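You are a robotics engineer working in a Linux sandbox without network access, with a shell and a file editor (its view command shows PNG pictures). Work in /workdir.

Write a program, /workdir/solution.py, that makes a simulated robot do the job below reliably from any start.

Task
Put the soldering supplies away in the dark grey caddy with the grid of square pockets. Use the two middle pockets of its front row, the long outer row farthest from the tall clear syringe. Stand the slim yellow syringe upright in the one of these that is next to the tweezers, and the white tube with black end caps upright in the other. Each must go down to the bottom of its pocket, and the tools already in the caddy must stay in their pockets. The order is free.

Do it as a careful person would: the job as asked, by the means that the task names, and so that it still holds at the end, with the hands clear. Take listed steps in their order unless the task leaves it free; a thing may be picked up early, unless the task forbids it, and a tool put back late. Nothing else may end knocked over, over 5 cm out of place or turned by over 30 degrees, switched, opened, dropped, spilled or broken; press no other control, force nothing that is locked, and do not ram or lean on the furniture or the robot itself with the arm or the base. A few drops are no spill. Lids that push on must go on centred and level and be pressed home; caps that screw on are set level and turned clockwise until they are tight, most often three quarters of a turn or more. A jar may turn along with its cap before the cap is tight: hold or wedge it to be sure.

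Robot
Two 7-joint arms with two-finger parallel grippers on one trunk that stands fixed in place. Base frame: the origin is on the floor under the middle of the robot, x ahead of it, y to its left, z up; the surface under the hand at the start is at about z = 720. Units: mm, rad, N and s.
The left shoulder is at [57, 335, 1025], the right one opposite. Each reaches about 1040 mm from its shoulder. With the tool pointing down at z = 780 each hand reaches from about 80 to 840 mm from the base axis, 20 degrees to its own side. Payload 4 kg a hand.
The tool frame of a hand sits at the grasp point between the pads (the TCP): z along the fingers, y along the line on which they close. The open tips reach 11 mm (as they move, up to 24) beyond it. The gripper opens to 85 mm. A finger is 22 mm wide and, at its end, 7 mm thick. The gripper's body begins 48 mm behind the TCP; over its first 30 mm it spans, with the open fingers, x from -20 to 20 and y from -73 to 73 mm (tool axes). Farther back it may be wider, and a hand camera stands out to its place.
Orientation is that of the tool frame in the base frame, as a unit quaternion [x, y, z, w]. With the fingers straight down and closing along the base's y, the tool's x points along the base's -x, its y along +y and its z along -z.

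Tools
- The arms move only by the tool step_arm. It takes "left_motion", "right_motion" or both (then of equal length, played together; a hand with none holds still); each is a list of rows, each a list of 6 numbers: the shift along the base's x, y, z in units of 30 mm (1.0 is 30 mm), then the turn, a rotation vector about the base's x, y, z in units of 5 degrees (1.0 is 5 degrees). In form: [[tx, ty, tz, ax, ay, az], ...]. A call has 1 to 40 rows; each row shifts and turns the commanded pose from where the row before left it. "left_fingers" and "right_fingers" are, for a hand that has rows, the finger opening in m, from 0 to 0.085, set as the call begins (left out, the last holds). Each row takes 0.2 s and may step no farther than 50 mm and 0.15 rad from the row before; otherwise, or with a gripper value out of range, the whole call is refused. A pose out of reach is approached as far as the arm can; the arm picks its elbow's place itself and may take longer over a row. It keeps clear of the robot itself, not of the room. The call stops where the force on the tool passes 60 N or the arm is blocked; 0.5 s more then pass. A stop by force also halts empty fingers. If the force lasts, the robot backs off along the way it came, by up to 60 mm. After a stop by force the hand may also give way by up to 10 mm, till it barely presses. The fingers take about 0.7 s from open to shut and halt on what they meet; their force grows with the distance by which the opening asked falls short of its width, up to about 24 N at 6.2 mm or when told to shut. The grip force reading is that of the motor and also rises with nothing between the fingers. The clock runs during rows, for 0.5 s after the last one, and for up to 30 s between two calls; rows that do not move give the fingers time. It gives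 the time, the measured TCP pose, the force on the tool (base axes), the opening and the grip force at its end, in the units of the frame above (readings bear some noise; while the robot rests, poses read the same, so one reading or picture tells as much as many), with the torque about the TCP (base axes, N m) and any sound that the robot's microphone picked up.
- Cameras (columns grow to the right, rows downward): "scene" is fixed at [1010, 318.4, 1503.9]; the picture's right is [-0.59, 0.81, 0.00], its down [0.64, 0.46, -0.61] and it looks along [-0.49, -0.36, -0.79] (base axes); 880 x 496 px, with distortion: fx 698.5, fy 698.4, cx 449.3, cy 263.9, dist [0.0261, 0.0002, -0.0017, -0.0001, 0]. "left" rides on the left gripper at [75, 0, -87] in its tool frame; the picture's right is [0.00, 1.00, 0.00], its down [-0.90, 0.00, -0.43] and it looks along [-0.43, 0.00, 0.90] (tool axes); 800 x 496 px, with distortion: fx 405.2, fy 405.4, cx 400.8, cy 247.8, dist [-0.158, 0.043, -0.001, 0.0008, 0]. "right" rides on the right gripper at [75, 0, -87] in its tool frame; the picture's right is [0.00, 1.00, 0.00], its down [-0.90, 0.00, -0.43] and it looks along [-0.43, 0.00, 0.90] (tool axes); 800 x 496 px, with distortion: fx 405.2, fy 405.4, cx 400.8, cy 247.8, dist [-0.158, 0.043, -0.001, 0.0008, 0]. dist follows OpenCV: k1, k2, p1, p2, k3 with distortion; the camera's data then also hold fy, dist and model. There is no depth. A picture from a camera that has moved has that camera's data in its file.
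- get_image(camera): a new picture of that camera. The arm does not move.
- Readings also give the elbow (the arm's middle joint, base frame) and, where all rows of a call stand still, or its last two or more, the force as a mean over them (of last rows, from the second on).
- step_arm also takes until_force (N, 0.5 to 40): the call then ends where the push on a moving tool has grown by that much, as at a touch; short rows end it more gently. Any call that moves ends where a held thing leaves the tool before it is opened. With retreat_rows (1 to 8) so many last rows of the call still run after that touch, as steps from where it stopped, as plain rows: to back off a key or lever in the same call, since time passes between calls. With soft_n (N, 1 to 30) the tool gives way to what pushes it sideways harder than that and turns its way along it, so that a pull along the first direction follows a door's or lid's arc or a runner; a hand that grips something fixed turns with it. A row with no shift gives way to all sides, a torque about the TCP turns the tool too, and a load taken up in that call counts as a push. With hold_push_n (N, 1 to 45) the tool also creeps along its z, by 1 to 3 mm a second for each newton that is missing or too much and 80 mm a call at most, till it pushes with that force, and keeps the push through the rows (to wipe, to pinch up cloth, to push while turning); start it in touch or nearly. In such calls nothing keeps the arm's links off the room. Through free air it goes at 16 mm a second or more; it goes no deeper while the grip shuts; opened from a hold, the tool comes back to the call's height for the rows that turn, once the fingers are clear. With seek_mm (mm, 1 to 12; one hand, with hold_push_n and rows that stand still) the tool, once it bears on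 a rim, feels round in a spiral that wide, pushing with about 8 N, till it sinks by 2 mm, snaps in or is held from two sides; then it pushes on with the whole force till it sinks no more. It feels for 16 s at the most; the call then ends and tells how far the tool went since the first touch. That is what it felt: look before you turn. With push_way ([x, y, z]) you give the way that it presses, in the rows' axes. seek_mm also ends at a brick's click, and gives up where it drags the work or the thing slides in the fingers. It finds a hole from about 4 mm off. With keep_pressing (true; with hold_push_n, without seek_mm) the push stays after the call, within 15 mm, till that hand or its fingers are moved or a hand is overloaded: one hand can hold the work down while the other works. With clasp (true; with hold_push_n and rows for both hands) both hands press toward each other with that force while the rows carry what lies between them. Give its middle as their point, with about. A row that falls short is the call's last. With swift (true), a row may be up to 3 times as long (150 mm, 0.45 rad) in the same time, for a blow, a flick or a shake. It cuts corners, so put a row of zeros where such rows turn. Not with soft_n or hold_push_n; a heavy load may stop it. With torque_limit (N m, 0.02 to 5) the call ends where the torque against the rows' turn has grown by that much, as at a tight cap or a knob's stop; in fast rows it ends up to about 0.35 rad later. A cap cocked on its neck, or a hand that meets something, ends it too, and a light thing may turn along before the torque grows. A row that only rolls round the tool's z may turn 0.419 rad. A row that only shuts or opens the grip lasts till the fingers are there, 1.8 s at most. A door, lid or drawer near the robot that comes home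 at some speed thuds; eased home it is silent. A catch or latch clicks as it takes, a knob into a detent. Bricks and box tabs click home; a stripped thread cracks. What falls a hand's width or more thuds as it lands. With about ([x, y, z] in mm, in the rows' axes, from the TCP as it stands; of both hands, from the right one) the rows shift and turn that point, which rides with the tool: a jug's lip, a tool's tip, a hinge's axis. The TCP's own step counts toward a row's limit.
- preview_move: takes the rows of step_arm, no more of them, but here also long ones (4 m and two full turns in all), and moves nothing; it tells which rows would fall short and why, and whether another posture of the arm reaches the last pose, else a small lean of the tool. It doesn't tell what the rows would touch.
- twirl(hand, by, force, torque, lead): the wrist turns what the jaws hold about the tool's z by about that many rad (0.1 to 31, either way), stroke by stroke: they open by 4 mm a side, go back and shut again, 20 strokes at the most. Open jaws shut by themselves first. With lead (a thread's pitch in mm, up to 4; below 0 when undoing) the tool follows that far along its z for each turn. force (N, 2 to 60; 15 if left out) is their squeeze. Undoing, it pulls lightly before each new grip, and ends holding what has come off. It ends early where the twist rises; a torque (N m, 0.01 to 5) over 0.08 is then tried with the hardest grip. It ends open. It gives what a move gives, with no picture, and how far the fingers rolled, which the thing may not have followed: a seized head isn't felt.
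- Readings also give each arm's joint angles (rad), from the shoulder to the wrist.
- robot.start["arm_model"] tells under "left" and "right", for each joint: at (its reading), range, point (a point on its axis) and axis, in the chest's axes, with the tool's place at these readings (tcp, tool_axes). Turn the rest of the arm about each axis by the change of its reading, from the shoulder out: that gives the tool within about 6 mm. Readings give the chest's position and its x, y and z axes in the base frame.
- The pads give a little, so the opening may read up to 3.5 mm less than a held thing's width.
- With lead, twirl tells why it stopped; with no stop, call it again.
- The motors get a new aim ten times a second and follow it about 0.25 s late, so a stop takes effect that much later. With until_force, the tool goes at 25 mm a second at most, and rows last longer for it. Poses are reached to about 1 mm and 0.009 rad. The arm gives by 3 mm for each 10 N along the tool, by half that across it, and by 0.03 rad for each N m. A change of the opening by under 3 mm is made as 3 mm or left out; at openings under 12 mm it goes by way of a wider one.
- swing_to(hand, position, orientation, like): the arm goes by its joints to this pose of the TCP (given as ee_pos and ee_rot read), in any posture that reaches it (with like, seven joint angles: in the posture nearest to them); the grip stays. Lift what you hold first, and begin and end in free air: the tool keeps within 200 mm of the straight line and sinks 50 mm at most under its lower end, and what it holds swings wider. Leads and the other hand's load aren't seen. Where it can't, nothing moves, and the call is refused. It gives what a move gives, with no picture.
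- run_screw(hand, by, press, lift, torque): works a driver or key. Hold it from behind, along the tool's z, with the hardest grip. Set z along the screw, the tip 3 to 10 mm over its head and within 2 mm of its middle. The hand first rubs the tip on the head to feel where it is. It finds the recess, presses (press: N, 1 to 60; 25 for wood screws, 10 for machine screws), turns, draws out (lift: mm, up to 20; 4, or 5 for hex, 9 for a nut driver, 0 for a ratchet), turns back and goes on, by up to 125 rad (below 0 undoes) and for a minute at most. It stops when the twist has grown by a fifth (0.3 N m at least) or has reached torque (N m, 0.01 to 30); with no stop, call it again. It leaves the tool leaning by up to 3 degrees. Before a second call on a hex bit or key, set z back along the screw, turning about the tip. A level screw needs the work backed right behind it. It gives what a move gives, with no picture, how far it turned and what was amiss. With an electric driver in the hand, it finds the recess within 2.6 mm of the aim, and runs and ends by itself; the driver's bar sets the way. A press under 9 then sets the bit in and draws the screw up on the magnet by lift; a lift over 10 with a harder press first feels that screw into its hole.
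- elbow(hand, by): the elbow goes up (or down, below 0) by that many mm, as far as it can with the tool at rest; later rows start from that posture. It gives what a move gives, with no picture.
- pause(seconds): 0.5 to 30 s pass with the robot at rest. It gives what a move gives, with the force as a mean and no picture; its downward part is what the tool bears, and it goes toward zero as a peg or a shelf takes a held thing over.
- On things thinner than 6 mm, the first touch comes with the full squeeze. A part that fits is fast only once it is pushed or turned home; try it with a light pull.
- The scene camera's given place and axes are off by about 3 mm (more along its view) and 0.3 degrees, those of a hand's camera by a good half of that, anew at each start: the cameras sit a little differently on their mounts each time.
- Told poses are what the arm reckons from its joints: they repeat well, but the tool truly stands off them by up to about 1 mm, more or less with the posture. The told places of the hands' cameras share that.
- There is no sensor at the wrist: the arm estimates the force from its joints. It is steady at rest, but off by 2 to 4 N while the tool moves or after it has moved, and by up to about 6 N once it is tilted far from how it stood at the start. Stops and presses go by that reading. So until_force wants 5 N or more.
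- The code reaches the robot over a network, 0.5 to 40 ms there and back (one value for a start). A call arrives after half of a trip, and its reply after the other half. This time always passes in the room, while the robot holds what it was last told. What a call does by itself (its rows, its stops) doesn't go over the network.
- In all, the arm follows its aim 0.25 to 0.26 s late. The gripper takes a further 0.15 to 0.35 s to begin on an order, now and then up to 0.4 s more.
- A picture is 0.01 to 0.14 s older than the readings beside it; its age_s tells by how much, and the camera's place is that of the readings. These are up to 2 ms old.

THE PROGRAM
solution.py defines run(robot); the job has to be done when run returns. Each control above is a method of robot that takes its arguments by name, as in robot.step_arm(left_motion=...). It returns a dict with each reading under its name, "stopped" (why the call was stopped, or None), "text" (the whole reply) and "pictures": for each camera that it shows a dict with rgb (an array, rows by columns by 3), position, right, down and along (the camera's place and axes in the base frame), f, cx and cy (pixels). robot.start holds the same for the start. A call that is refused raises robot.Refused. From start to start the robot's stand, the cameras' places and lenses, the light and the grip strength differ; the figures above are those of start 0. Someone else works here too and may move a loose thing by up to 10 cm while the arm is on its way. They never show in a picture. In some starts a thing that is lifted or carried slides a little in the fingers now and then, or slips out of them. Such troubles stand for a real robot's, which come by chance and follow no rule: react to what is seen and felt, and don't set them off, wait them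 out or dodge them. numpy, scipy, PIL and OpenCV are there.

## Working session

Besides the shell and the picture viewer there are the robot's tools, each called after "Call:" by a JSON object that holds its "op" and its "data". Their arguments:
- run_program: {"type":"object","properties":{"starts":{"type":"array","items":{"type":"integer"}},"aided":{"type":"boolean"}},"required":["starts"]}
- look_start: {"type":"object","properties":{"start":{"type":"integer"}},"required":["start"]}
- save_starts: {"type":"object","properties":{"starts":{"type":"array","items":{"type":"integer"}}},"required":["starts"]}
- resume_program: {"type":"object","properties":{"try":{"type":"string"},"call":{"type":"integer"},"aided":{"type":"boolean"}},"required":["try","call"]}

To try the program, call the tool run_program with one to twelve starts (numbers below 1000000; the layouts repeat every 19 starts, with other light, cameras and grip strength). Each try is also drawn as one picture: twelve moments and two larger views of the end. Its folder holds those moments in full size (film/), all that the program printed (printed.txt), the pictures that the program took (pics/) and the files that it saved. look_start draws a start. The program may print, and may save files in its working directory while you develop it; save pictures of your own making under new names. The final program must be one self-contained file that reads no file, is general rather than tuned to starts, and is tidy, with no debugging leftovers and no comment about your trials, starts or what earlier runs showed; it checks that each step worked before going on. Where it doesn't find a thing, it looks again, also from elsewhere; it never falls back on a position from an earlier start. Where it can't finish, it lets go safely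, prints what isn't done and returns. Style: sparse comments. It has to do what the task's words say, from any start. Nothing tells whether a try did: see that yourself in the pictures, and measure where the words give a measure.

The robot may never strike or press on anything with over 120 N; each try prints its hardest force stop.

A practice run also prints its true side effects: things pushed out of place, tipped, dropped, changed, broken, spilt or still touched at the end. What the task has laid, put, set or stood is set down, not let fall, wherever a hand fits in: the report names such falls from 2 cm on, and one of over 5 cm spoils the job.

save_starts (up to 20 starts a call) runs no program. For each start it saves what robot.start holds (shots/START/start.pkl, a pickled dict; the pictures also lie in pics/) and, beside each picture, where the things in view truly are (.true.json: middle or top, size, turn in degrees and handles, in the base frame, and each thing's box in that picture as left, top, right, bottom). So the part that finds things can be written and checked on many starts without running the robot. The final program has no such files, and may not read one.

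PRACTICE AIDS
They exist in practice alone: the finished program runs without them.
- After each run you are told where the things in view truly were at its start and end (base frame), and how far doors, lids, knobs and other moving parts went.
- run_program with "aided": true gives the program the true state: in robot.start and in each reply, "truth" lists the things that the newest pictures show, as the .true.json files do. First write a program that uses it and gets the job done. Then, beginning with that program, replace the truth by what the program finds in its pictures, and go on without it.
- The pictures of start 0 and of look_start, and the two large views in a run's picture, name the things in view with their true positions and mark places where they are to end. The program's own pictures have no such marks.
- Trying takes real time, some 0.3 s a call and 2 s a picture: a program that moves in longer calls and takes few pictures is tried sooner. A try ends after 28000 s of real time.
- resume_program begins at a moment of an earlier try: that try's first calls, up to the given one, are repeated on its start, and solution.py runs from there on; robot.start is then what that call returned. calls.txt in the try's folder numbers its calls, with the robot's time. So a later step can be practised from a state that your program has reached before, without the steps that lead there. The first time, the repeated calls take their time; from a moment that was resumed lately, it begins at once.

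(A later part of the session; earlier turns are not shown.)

View /workdir/my/z.png

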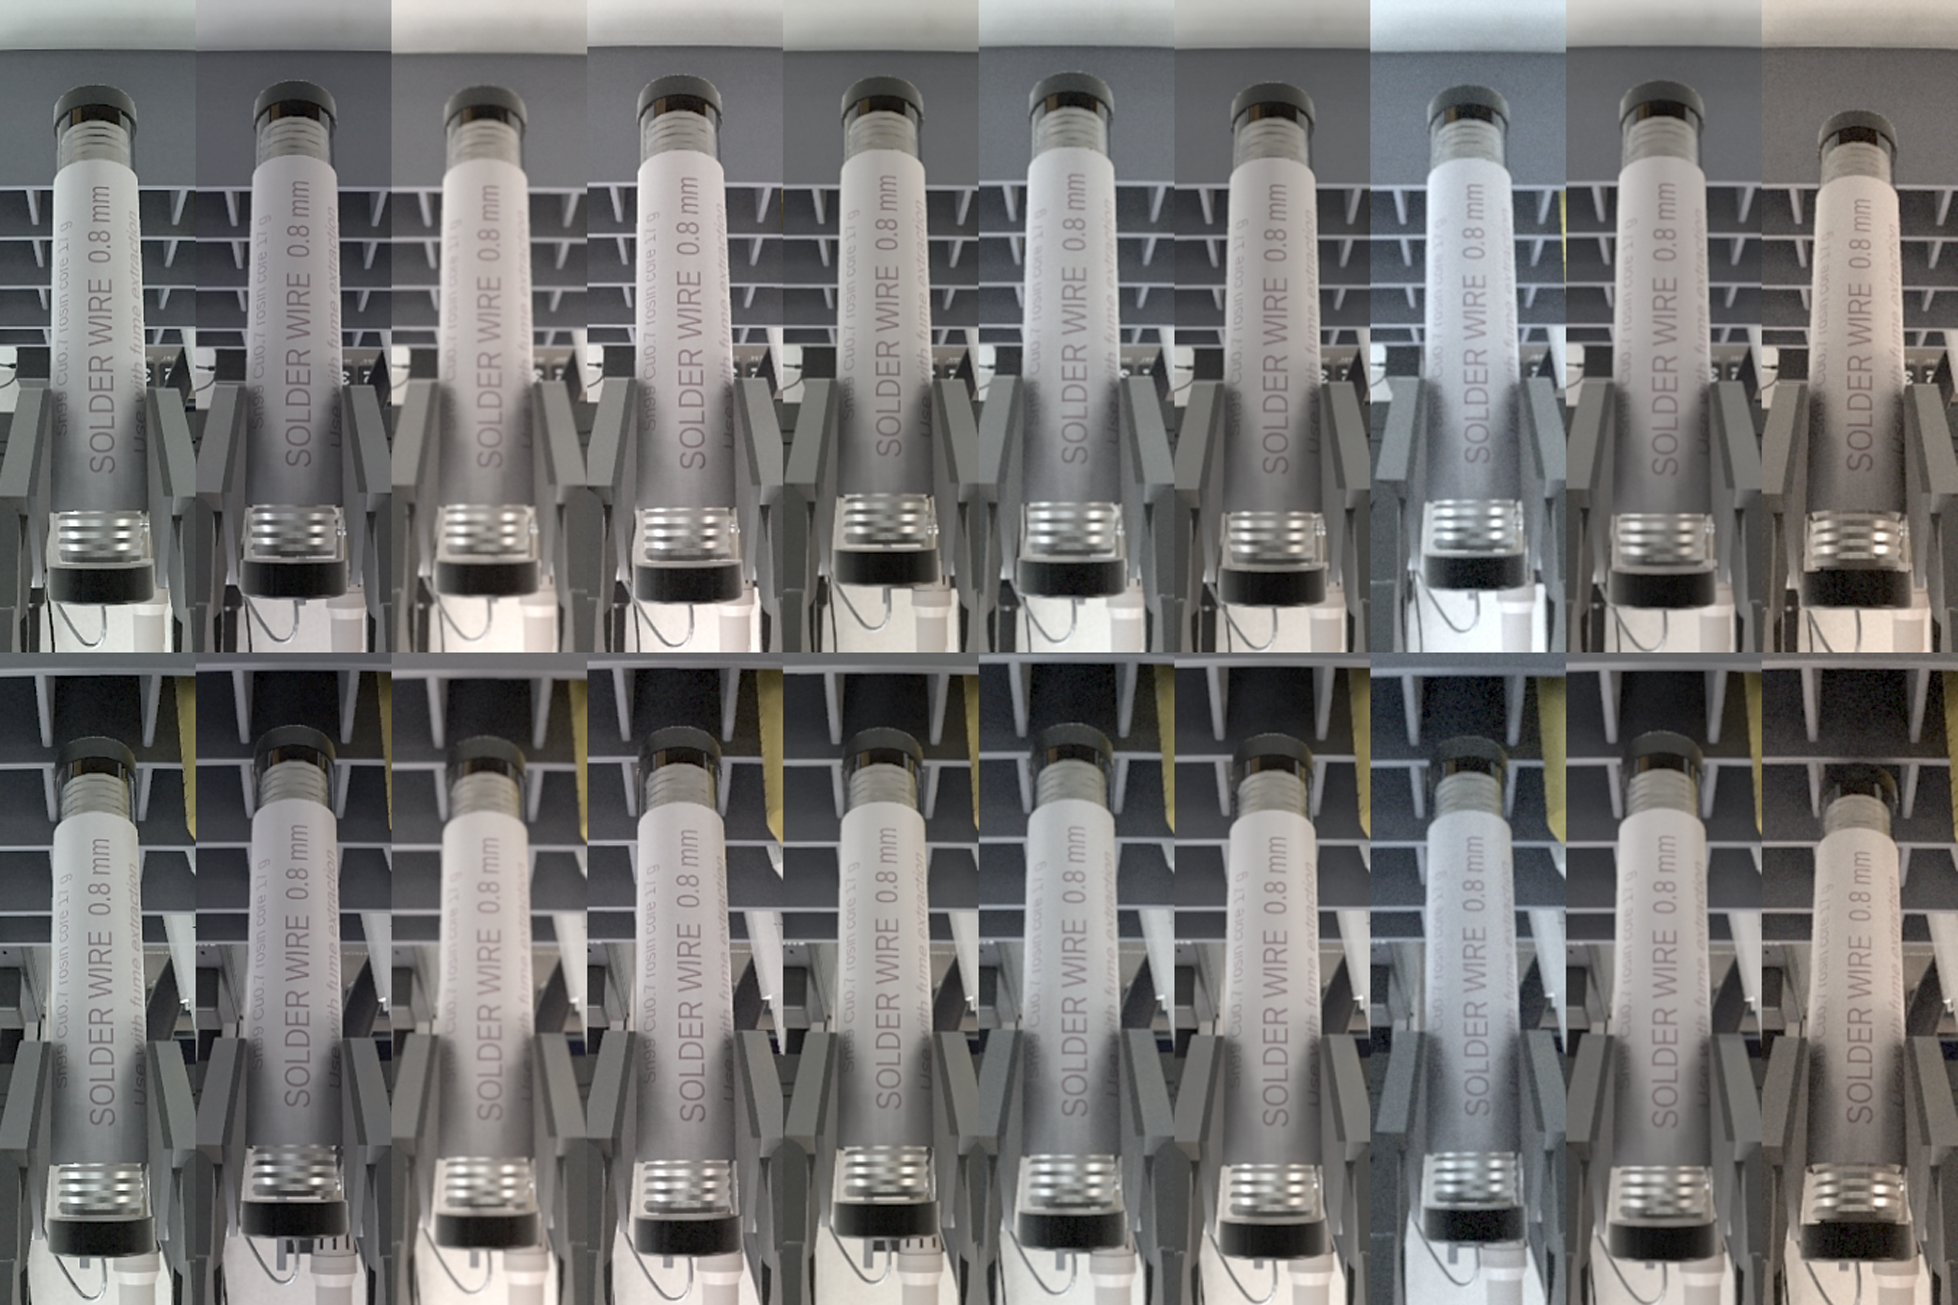

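```bash
cd /workdir && ls && ls dev runs && cat dev/kin.py dev/cam.py dev/sheet.py dev/probe2.py
```

```text
dev
my
pics
runs
shots
solution.py
start0
dev:
cam.py
kin.py
probe1.py
probe2.py
sheet.py
t1.py
t2.py

runs:
002_start7
003_start3
004_start3
005_start3
006_start3
007_start3
008_start3
009_start3
010_start0
010_start1
010_start10
010_start11
010_start12
010_start2
010_start4
010_start5
010_start6
010_start7
010_start8
010_start9
import numpy as np
from scipy.spatial.transform import Rotation as Rot
UP=np.array([0,0,1.])
def unit(v):
    v=np.asarray(v,float); return v/np.linalg.norm(v)
def tool_axes(heading,pitch):
    """heading: azimuth of -x_tool (0 default); pitch: tool z leans to heading"""
    h=np.array([np.cos(heading),np.sin(heading),0])
    z=np.sin(pitch)*h-np.cos(pitch)*UP
    x=-np.cos(pitch)*h-np.sin(pitch)*UP
    return np.column_stack([x,np.cross(z,x),z])
class Kin:
    def __init__(s,start,side):
        m=start['arm_model'][side]
        C=np.array(start['chest axes']).T; c=np.array(start['chest position'])
        s.at=np.array(m['at']); s.lo,s.hi=np.array(m['range']).T
        s.pts=np.array(m['point'])@C.T+c
        s.ax=np.array([unit(a) for a in np.array(m['axis'])@C.T])
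        s.tcp=C@m['tcp']+c; s.R=C@np.array(m['tool_axes']).T
    def fk(s,q):
        R=np.eye(3);t=np.zeros(3);P=[];A=[]
        for p,a,Q in zip(s.pts,s.ax,Rot.from_rotvec(s.ax*(q-s.at)[:,None]).as_matrix()):
            P.append(R@p+t);A.append(R@a)
            t=t+R@(p-Q@p);R=R@Q
        return R@s.tcp+t,R@s.R,np.array(P),np.array(A)
    def ik(s,p,R,q,it=60):
        q=np.array(q,float)
        for i in range(it):
            pp,RR,P,A=s.fk(q)
            e=np.r_[(p-pp)/300,Rot.from_matrix(R@RR.T).as_rotvec()]
            if np.linalg.norm(e)<1e-3: return q
            J=np.vstack([np.cross(A,pp-P).T/300,A.T])
            dq=J.T@np.linalg.solve(J@J.T+1e-3*np.eye(6),e)
            q=np.clip(q+dq*min(1,0.4/np.abs(dq).max()),s.lo+.03,s.hi-.03)
        return None
import numpy as np, cv2, json
class Cam:
    def __init__(s,f):
        d=json.load(open(f[:-4]+'.json')); s.bgr=cv2.imread(f)
        s.p=np.array(d['position']); s.R=np.array([d['right'],d['down'],d['along']])
        s.K=np.array([[d['f'],0,d['cx']],[0,d['fy'],d['cy']],[0,0,1]]); s.dist=np.array(d['dist'],float)
    def proj(s,P):
        c=(np.asarray(P,float).reshape(-1,3)-s.p)@s.R.T
        return cv2.projectPoints(c,np.zeros(3),np.zeros(3),s.K,s.dist)[0].reshape(-1,2)
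    def ray(s,uv):
        n=cv2.undistortPointsIter(np.asarray(uv,float).reshape(-1,1,2),s.K,s.dist,None,None,(3,30,1e-6)).reshape(-1,2)
        return np.c_[n,np.ones(len(n))]@s.R
    def hit(s,uv,z,ax=2):
        r=s.ray(uv); return s.p+r*((z-s.p[ax])/r[:,ax])[:,None]
import sys,pickle,cv2,numpy as np
log=pickle.load(open(sys.argv[1]+'/log.pkl','rb'))
ims=[]
for i in map(int,sys.argv[2:]):
    im=np.ascontiguousarray(log[i][2]['rgb'][:,:800,::-1]); cv2.putText(im,f'{i} {log[i][0]}',(5,25),0,.8,(0,0,255),2); ims.append(im)
if len(ims)%2: ims.append(ims[0]*0)
cv2.imwrite('my/z.png',np.vstack([np.hstack(ims[i:i+2]) for i in range(0,len(ims),2)]))
import numpy as np, pickle, os
from scipy.spatial.transform import Rotation as Rot
UP=np.array([0,0,1.])
r=np.radians
def tool_axes(heading,pitch):
    heading,pitch=r(heading),r(pitch)
    h=np.array([np.cos(heading),np.sin(heading),0])
    z=np.sin(pitch)*h-np.cos(pitch)*UP
    x=-np.cos(pitch)*h-np.sin(pitch)*UP
    return np.column_stack([x,np.cross(z,x),z])
class Arm:
    def __init__(s,robot,side):
        s.robot=robot;s.side=side;s.r=robot.start
        s.p=np.array(s.r[side+'_ee_pos']);s.h=0;s.t=0
        s.R=Rot.from_quat(s.r[side+'_ee_rot']).as_matrix()
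        s.sh=np.array([57,335 if side=='left' else -335,1025.])
    def go(s,p,h=None,t=None,f=None,step=30,**kw):
        h=s.h if h is None else h; t=s.t if t is None else t
        p=np.array(p,float)
        n=int(max(np.linalg.norm(p-s.p)/step,np.hypot(h-s.h,t-s.t)/6.5))+1
        rows=[];pp,RR=s.p,s.R
        for k in np.arange(1,n+1)/n:
            p1=s.p+(p-s.p)*k;R1=tool_axes(s.h+(h-s.h)*k,s.t+(t-s.t)*k)
            w=p1-310*R1[:,2]-s.sh; m=np.sqrt(722**2-w[2]**2); d=np.hypot(*w[:2])
            if d>m: p1=p1-np.r_[w[:2]*(1-m/d),0]
            rows.append(list(np.r_[(p1-pp)/30,np.degrees(Rot.from_matrix(R1@RR.T).as_rotvec())/5]));pp,RR=p1,R1
        rows+=[[0]*6]
        if f is not None: kw[s.side+'_fingers']=f/1000
        s.r=s.robot.step_arm(**{s.side+'_motion':rows},**kw)
        s.p,s.h,s.t,s.R=pp,h,t,RR
        g=lambda k:s.r[s.side+'_'+k]
        note(s,'go')
        if s.r['stopped'] and 'as was asked' in s.r['stopped']: s.p=np.array(g('ee_pos'))
        elif np.linalg.norm(s.p-g('ee_pos'))>12 or s.r['stopped']:
            print(s.r['text']); raise Fail
    def grip(s,f):
        s.r=s.robot.step_arm(**{s.side+'_motion':[[0]*6]*2,s.side+'_fingers':f/1000}); note(s,'grip')
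class Fail(Exception): pass
T={};HELD=[None]
def note(s,tag):
    g=lambda k:s.r[s.side+'_'+k]
    ch=[]
    for t in s.r['truth']:
        n=t['name']
        if n in('flux syringe','solder wire tube','tweezer caddy','glass alcohol dispenser'):
            if n==HELD[0]:
                R=Rot.from_quat(g('ee_rot')).as_matrix()
                ch.append(('inhand',((t['centre']-np.array(g('ee_pos')))@R).round().tolist(),t['tilt']))
            elif n in T and np.linalg.norm(np.subtract(t['centre'],T[n]['centre']))>2: ch.append(('MOVED',n,T[n]['centre'],T[n]['yaw'],t['centre'],t['yaw'],t['tilt']))
        T[n]=t
    print(s.r['time'],tag,g('ee_pos'),round(s.h),s.t,g('gripper_width'),g('grip_force'),(s.r['stopped'] or '')[:70],ch)
def run(robot):
    log=[]
    try: job(robot,log)
    except Fail:
        for k in range(2):
            x=robot.get_image(camera='scene'); print('FAIL',[t for t in x['truth'] if t['name']==HELD[0]]); robot.pause(seconds=3)
    pickle.dump(log,open('log.pkl','wb'))
def job(robot,log):
    T.update({t['name']:t for t in robot.start['truth']})
    A=Arm(robot,'right'); L=Arm(robot,'left')
    def look(c='right',tag=''):
        x=robot.get_image(camera=c); A.r['truth']=x['truth']; note(A,'look '+tag)
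        log.append((tag,c,x['pictures'][c],{k:v for k,v in A.r.items() if k!='pictures'},x['truth']))
    c0=np.array(T['flux syringe']['centre'])
    L.go([480,380,1000])
    A.go(c0+[40,-130,180],10,15); look(tag='caddy')
    def pick(name,off,pitch,f):
        for k in range(3):
            c=np.array(T[name]['centre']); h=T[name]['yaw']-90
            if k==0 and name=='solder wire tube' and pitch<0: h=-100
            g=c+off*np.array([np.cos(r(h)),np.sin(r(h)),0])
            A.go(g+[0,0,130],h,pitch,f=f);look(tag='over')
            A.go(g+[0,0,50]);look(tag='near')
            if np.linalg.norm(c-T[name]['centre'])<5: break
            A.go(g+[0,0,130])
        A.go(g+[0,0,5],until_force=6,step=3)
        A.go(A.p+[0,0,3]); HELD[0]=name
        A.grip(0);look(tag='held')
    def put(pk,d,s):
        p=np.array(T[pk]['top'])
        A.go(A.p+[0,0,40])
        A.go(p+[-100,-20,s+90],0,45);look(tag='before')
        p=np.array(T[pk]['top'])
        A.go(p+[-d,0,s+88]);look(tag='hover');look('scene')
        e=p-T[HELD[0]]['centre'];e[2]=0
        A.go(A.p+e)
        A.go(A.p+[0,0,-104],until_force=6,step=3);look(tag='down')
        A.grip(A.r['right_gripper_width']+8); n=HELD[0]; HELD[0]=None
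        A.go(A.p+[-80,0,25]);look(tag='in');look('scene')
        print('END',T[n])
    pick('flux syringe',27,-45,40)
    put('tweezer caddy first pocket',19,103)
    pick('solder wire tube',0,15,50)
    z=A.p[2]
    A.go(A.p+[0,0,15])
    q=np.array(T['tweezer caddy']['centre'])+[-150,-120,0];q[2]=z+15
    A.go(q,-100,15)
    A.go(q-[0,0,22],until_force=6,step=3)
    A.grip(50);HELD[0]=None
    A.go(A.p+[0,0,40]);look(tag='laid')
    pick('solder wire tube',40,-45,50)
    put('tweezer caddy second pocket',14,102)
    A.go(A.p+[-100,0,100]);look(tag='end');look('scene')
_run=run
def run(robot):
    _run(robot); print(' '*1500)
```

View /workdir/start0/pics/000_scene.png

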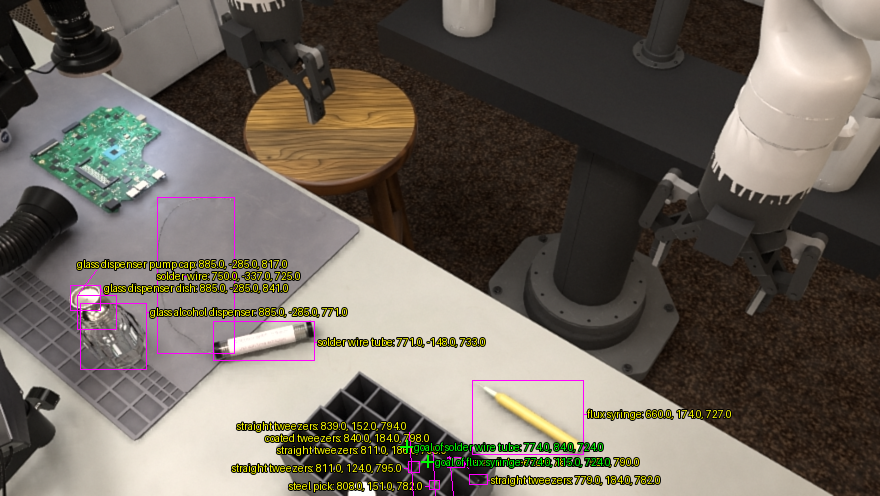

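```bash
cd /workdir && python3 dev/sheet.py runs/010_start4 0 1 2 3 4 5 && python3 -c "
import pickle
log=pickle.load(open('runs/010_start4/log.pkl','rb'))
for t in log[0][4]: print(t)
print({k:v for k,v in log[0][2].items() if k!='rgb'})
print(log[0][3]['text'])
"
```

```text
{'name': 'flux syringe', 'centre': [610.0, 124.0, 727.0], 'size': [14.0, 14.0, 152.0], 'yaw': 0.0, 'tilt': 90, 'foot_top_z': [720.0, 734.0]}
{'name': 'tweezer caddy first pocket', 'top': [724.0, 65.0, 724.0], 'size': [28.0, 28.0], 'yaw': -90.0}
{'name': 'solder wire tube', 'centre': [721.0, -198.0, 733.0], 'size': [22.0, 22.0, 123.0], 'yaw': 52.0, 'tilt': 92, 'foot_top_z': [717.0, 748.0]}
{'name': 'tweezer caddy second pocket', 'top': [724.0, 34.0, 724.0], 'size': [28.0, 28.0], 'yaw': -90.0}
{'name': 'ceramic tweezers', 'centre': [731.0, 105.0, 790.0], 'size': [8.0, 8.0, 138.0], 'yaw': -135.0, 'tilt': 21, 'foot_top_z': [724.0, 857.0]}
{'name': 'straight tweezers', 'centre': [761.0, 74.0, 795.0], 'size': [8.0, 8.0, 136.0], 'yaw': -136.0, 'tilt': 20, 'foot_top_z': [730.0, 861.0]}
{'name': 'steel pick', 'centre': [758.0, 101.0, 782.0], 'size': [10.0, 8.0, 109.0], 'yaw': -135.0, 'tilt': 22, 'foot_top_z': [729.0, 835.0]}
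{'name': 'steel probe', 'centre': [790.0, 71.0, 789.0], 'size': [8.0, 8.0, 104.0], 'yaw': -135.0, 'tilt': 23, 'foot_top_z': [739.0, 838.0]}
{'name': 'straight tweezers', 'centre': [729.0, 134.0, 782.0], 'size': [8.0, 8.0, 121.0], 'yaw': -135.0, 'tilt': 21, 'foot_top_z': [724.0, 840.0]}
{'name': 'large syringe', 'centre': [826.0, 75.0, 837.0], 'size': [23.0, 23.0, 177.0], 'yaw': -136.0, 'tilt': 15, 'foot_top_z': [749.0, 926.0]}
{'name': 'straight tweezers', 'centre': [789.0, 102.0, 794.0], 'size': [8.0, 8.0, 112.0], 'yaw': -136.0, 'tilt': 21, 'foot_top_z': [740.0, 848.0]}
{'name': 'tweezer caddy', 'centre': [770.0, 50.0, 770.0], 'size': [189.0, 127.0, 100.0], 'yaw': -90.0, 'tilt': 0, 'foot_top_z': [720.0, 820.0]}
{'name': 'straight tweezers', 'centre': [761.0, 136.0, 795.0], 'size': [8.0, 8.0, 136.0], 'yaw': -136.0, 'tilt': 20, 'foot_top_z': [730.0, 861.0]}
{'name': 'coated tweezers', 'centre': [790.0, 134.0, 798.0], 'size': [8.0, 8.0, 122.0], 'yaw': -136.0, 'tilt': 20, 'foot_top_z': [740.0, 857.0]}
{'name': 'coated tweezers', 'centre': [823.0, 133.0, 806.0], 'size': [8.0, 8.0, 117.0], 'yaw': -135.0, 'tilt': 22, 'foot_top_z': [750.0, 862.0]}
{'name': 'lint-free wipe', 'centre': [806.0, 301.0, 791.0], 'corners': [[862.0, 235.0, 791.0], [858.0, 370.0, 791.0], [750.0, 366.0, 791.0], [754.0, 231.0, 791.0]], 'top_z': 791.0, 'own_corners': [[750.0, 366.0, 791.0], [754.0, 231.0, 791.0], [862.0, 235.0, 791.0], [858.0, 370.0, 791.0]], 'lies_open': 1.0}
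{'position': array([557.1, -22. , 971.8]), 'right': array([-1.760e-01,  9.843e-01,  3.000e-04]), 'down': array([0.7475, 0.1335, 0.6508]), 'along': array([ 0.6405,  0.1147, -0.7593]), 'f': 405.2, 'cx': 400.8, 'cy': 247.8, 'fy': 405.4, 'dist': array([-0.158 ,  0.043 , -0.001 ,  0.0008,  0.    ]), 'model': 'radial', 'age_s': 0.035}
time: 4.1
left_ee_pos: [479.8, 380.3, 999.6]
left_ee_rot: [-0.001, 1.0, -0.001, 0.001]
left_contact_force: [-1.0, -2.2, -0.3]
left_moment: [0.23, -0.42, -0.02]
left_gripper_width: 85.1
left_grip_force: 0.1
left_joint angles: [-0.723, 0.452, -0.885, 1.611, 0.363, 1.25, 2.911]
left_elbow: [190.1, 455.1, 1405.2]
right_ee_pos: [650.3, -5.9, 907.2]
right_ee_rot: [-0.086, 0.988, 0.011, 0.131]
right_contact_force: [1.3, 0.2, -0.3]
right_moment: [-0.02, 0.06, -0.11]
right_gripper_width: 85.1
right_grip_force: 0.0
right_joint angles: [0.267, 0.892, -0.627, 1.108, 0.681, 1.082, 2.4]
right_elbow: [375.0, -250.0, 1292.0]
right joints allow a turn about the tool's z of: [6.283, -0.698]
chest position: [-0.1, -0.0, 1024.8]
chest axes: [[1.0, 0.0001, 0.0], [-0.0001, 1.0, 0.0], [0.0, 0.0, 1.0]]
```

View /workdir/my/z.png

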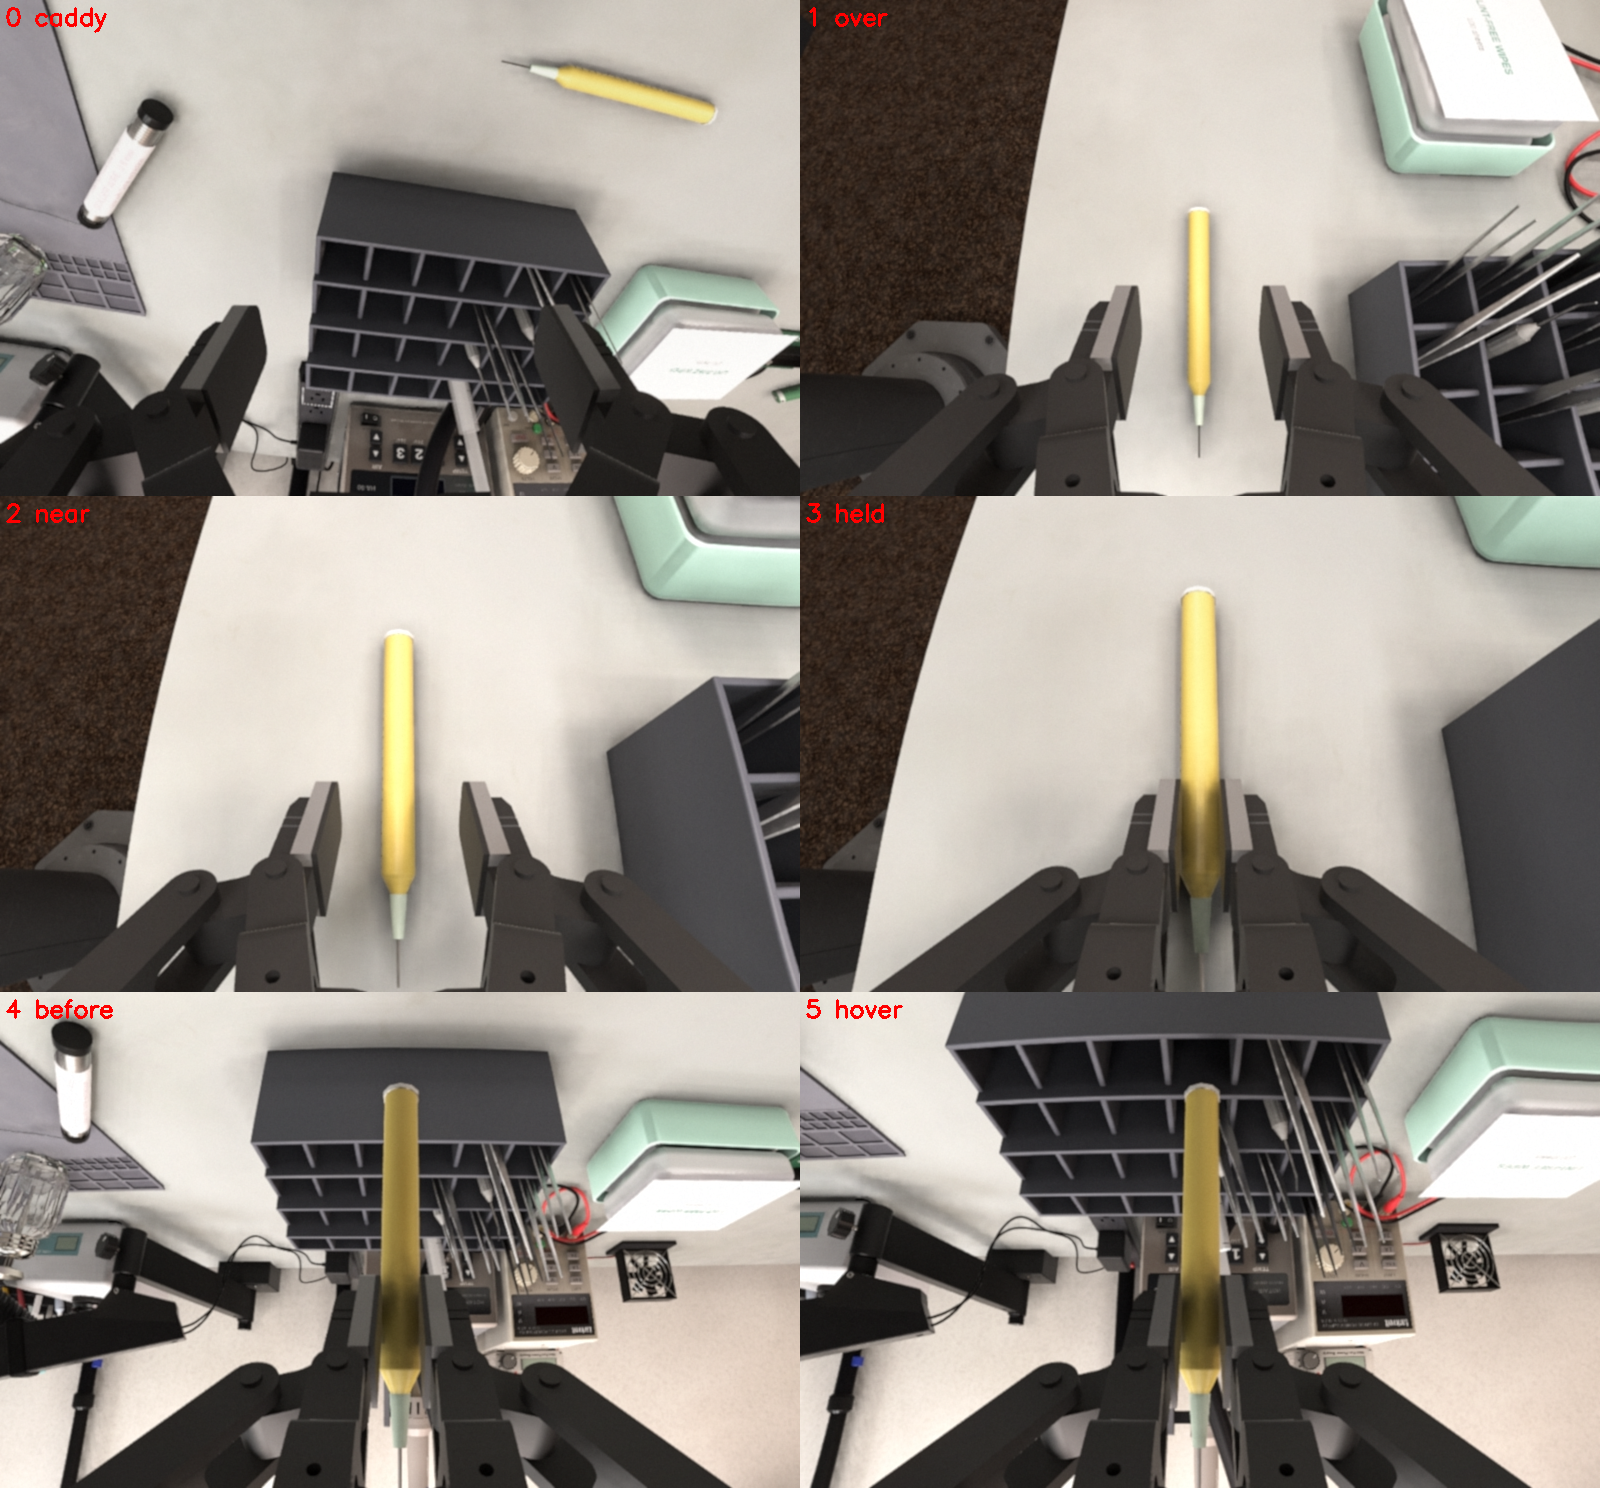

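```bash
cd /workdir && python3 dev/sheet.py runs/010_start4 10 11 14 15 16 17 18 23
```

```text
(no output)
```

View /workdir/my/z.png

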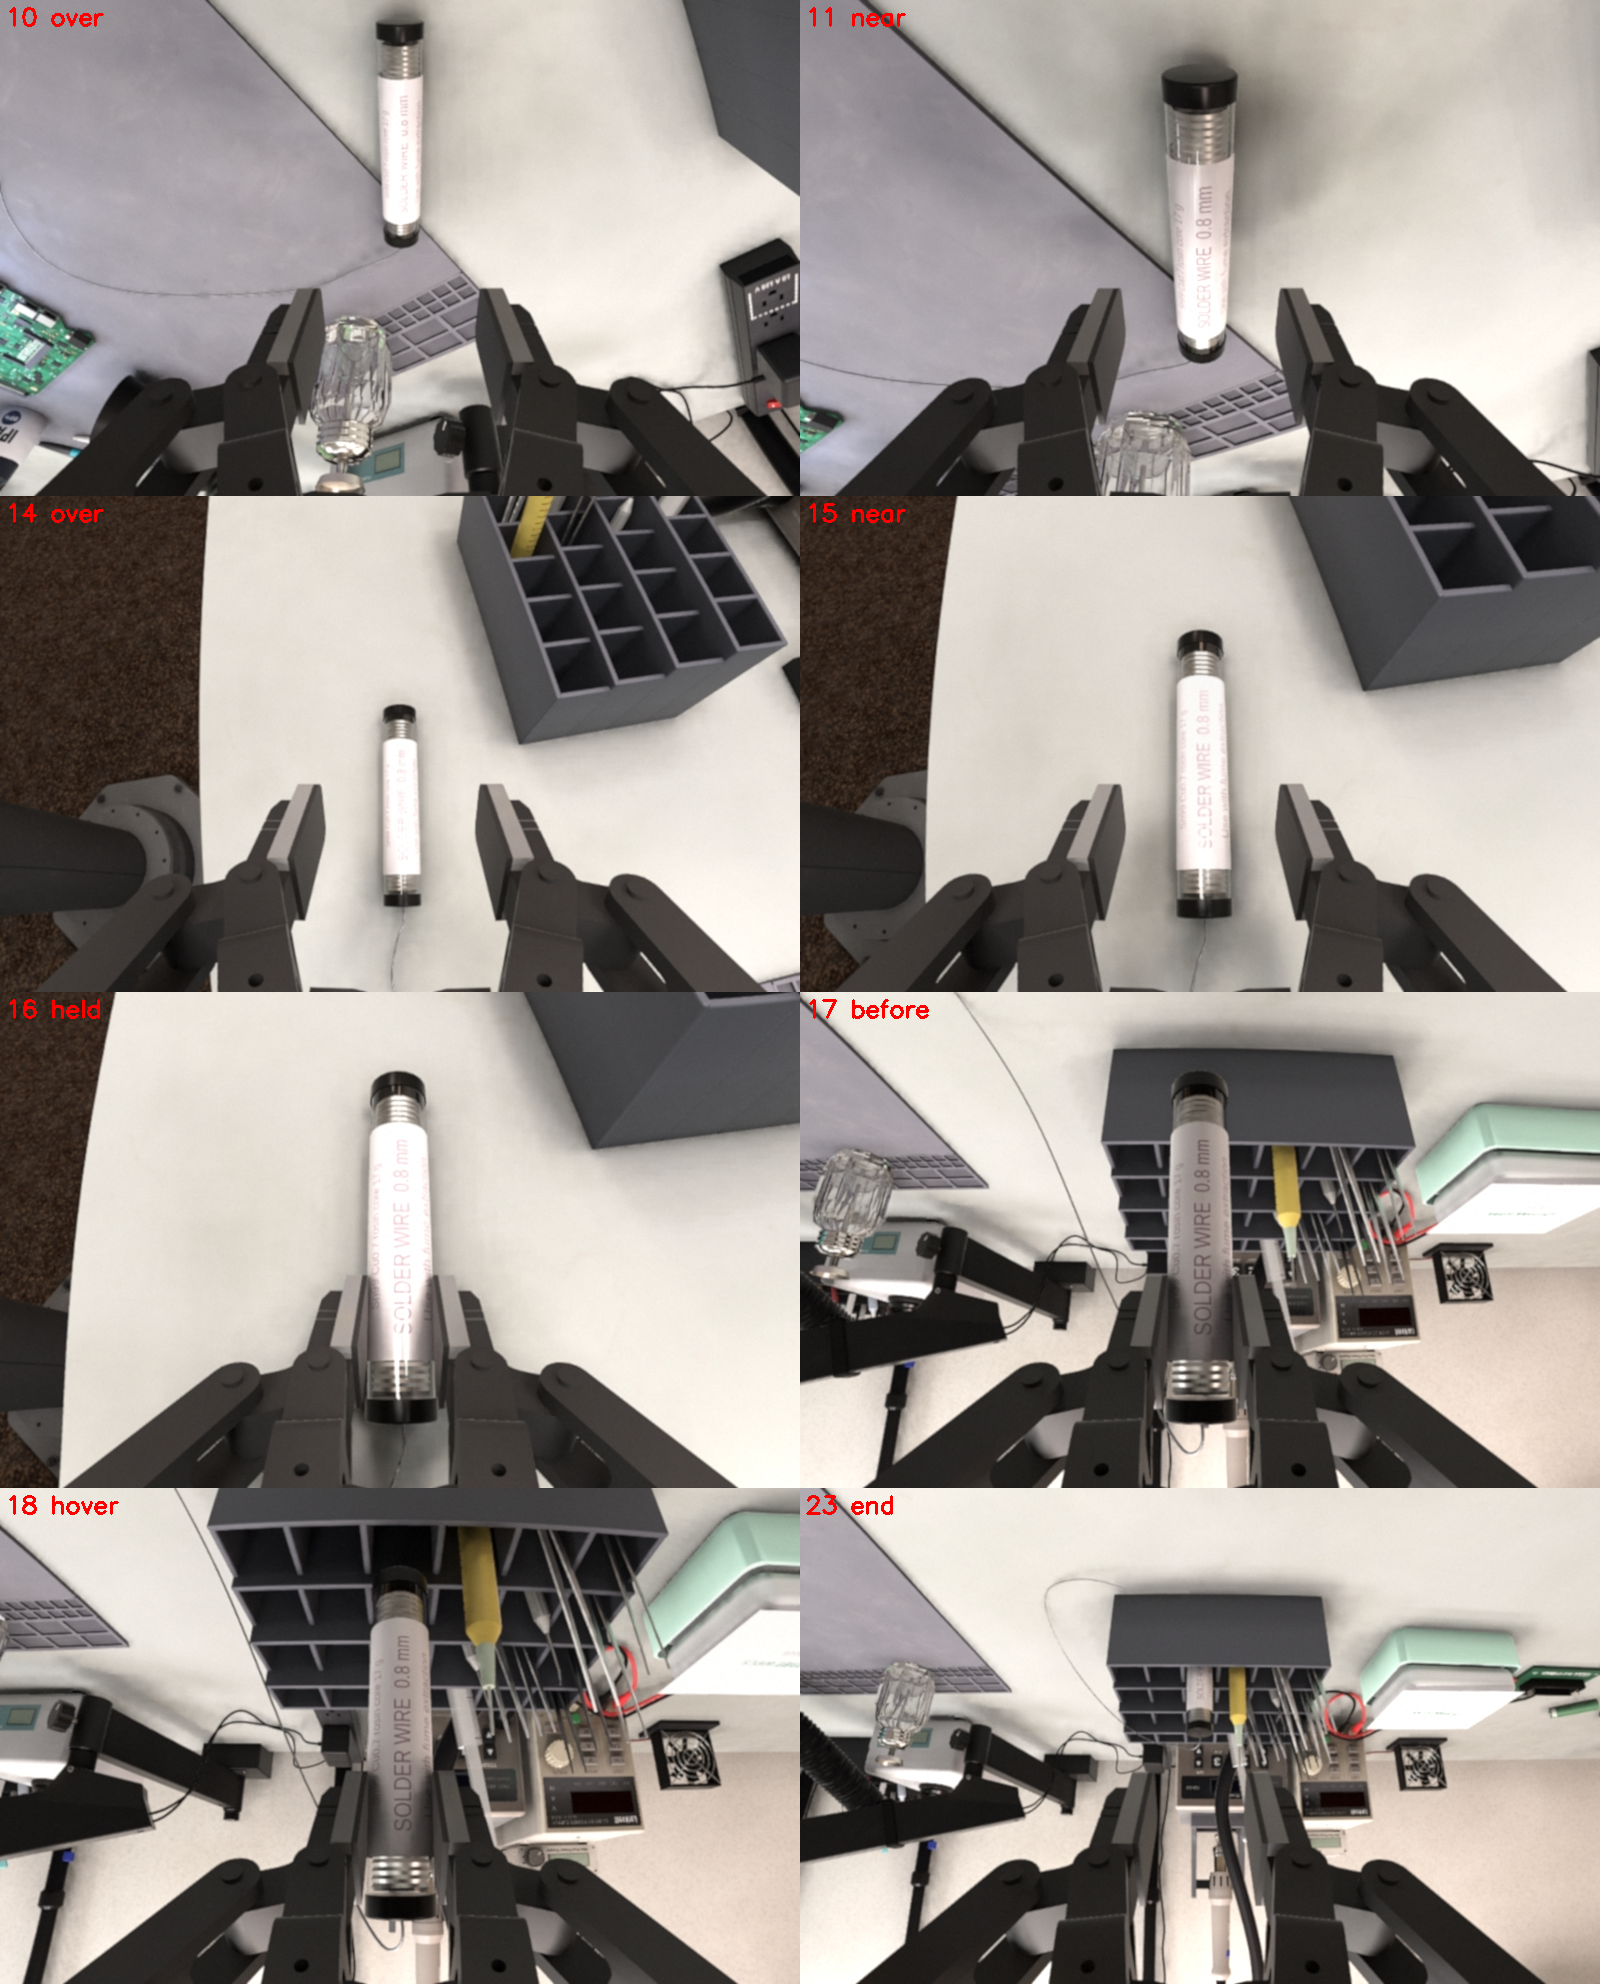

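```bash
cd /workdir && python3 - <<'E'
import pickle,cv2,numpy as np
log=pickle.load(open('runs/010_start4/log.pkl','rb'))
def crop(i,x0,y0,x1,y1,k):
    return cv2.resize(log[i][2]['rgb'][y0:y1,x0:x1,::-1],None,fx=k,fy=k,interpolation=cv2.INTER_CUBIC)
a=crop(14,450,0,800,250,3)
b=crop(15,350,120,450,450,3)
c=crop(2,350,120,450,496,3)
d=crop(11,340,50,460,380,3)
H=1130
pad=lambda m:np.pad(m,((0,H-m.shape[0]),(0,0),(0,0)))
cv2.imwrite('my/z.png',np.hstack([pad(m) for m in (a,b,c,d)]))
E
```

```text
(no output)
```

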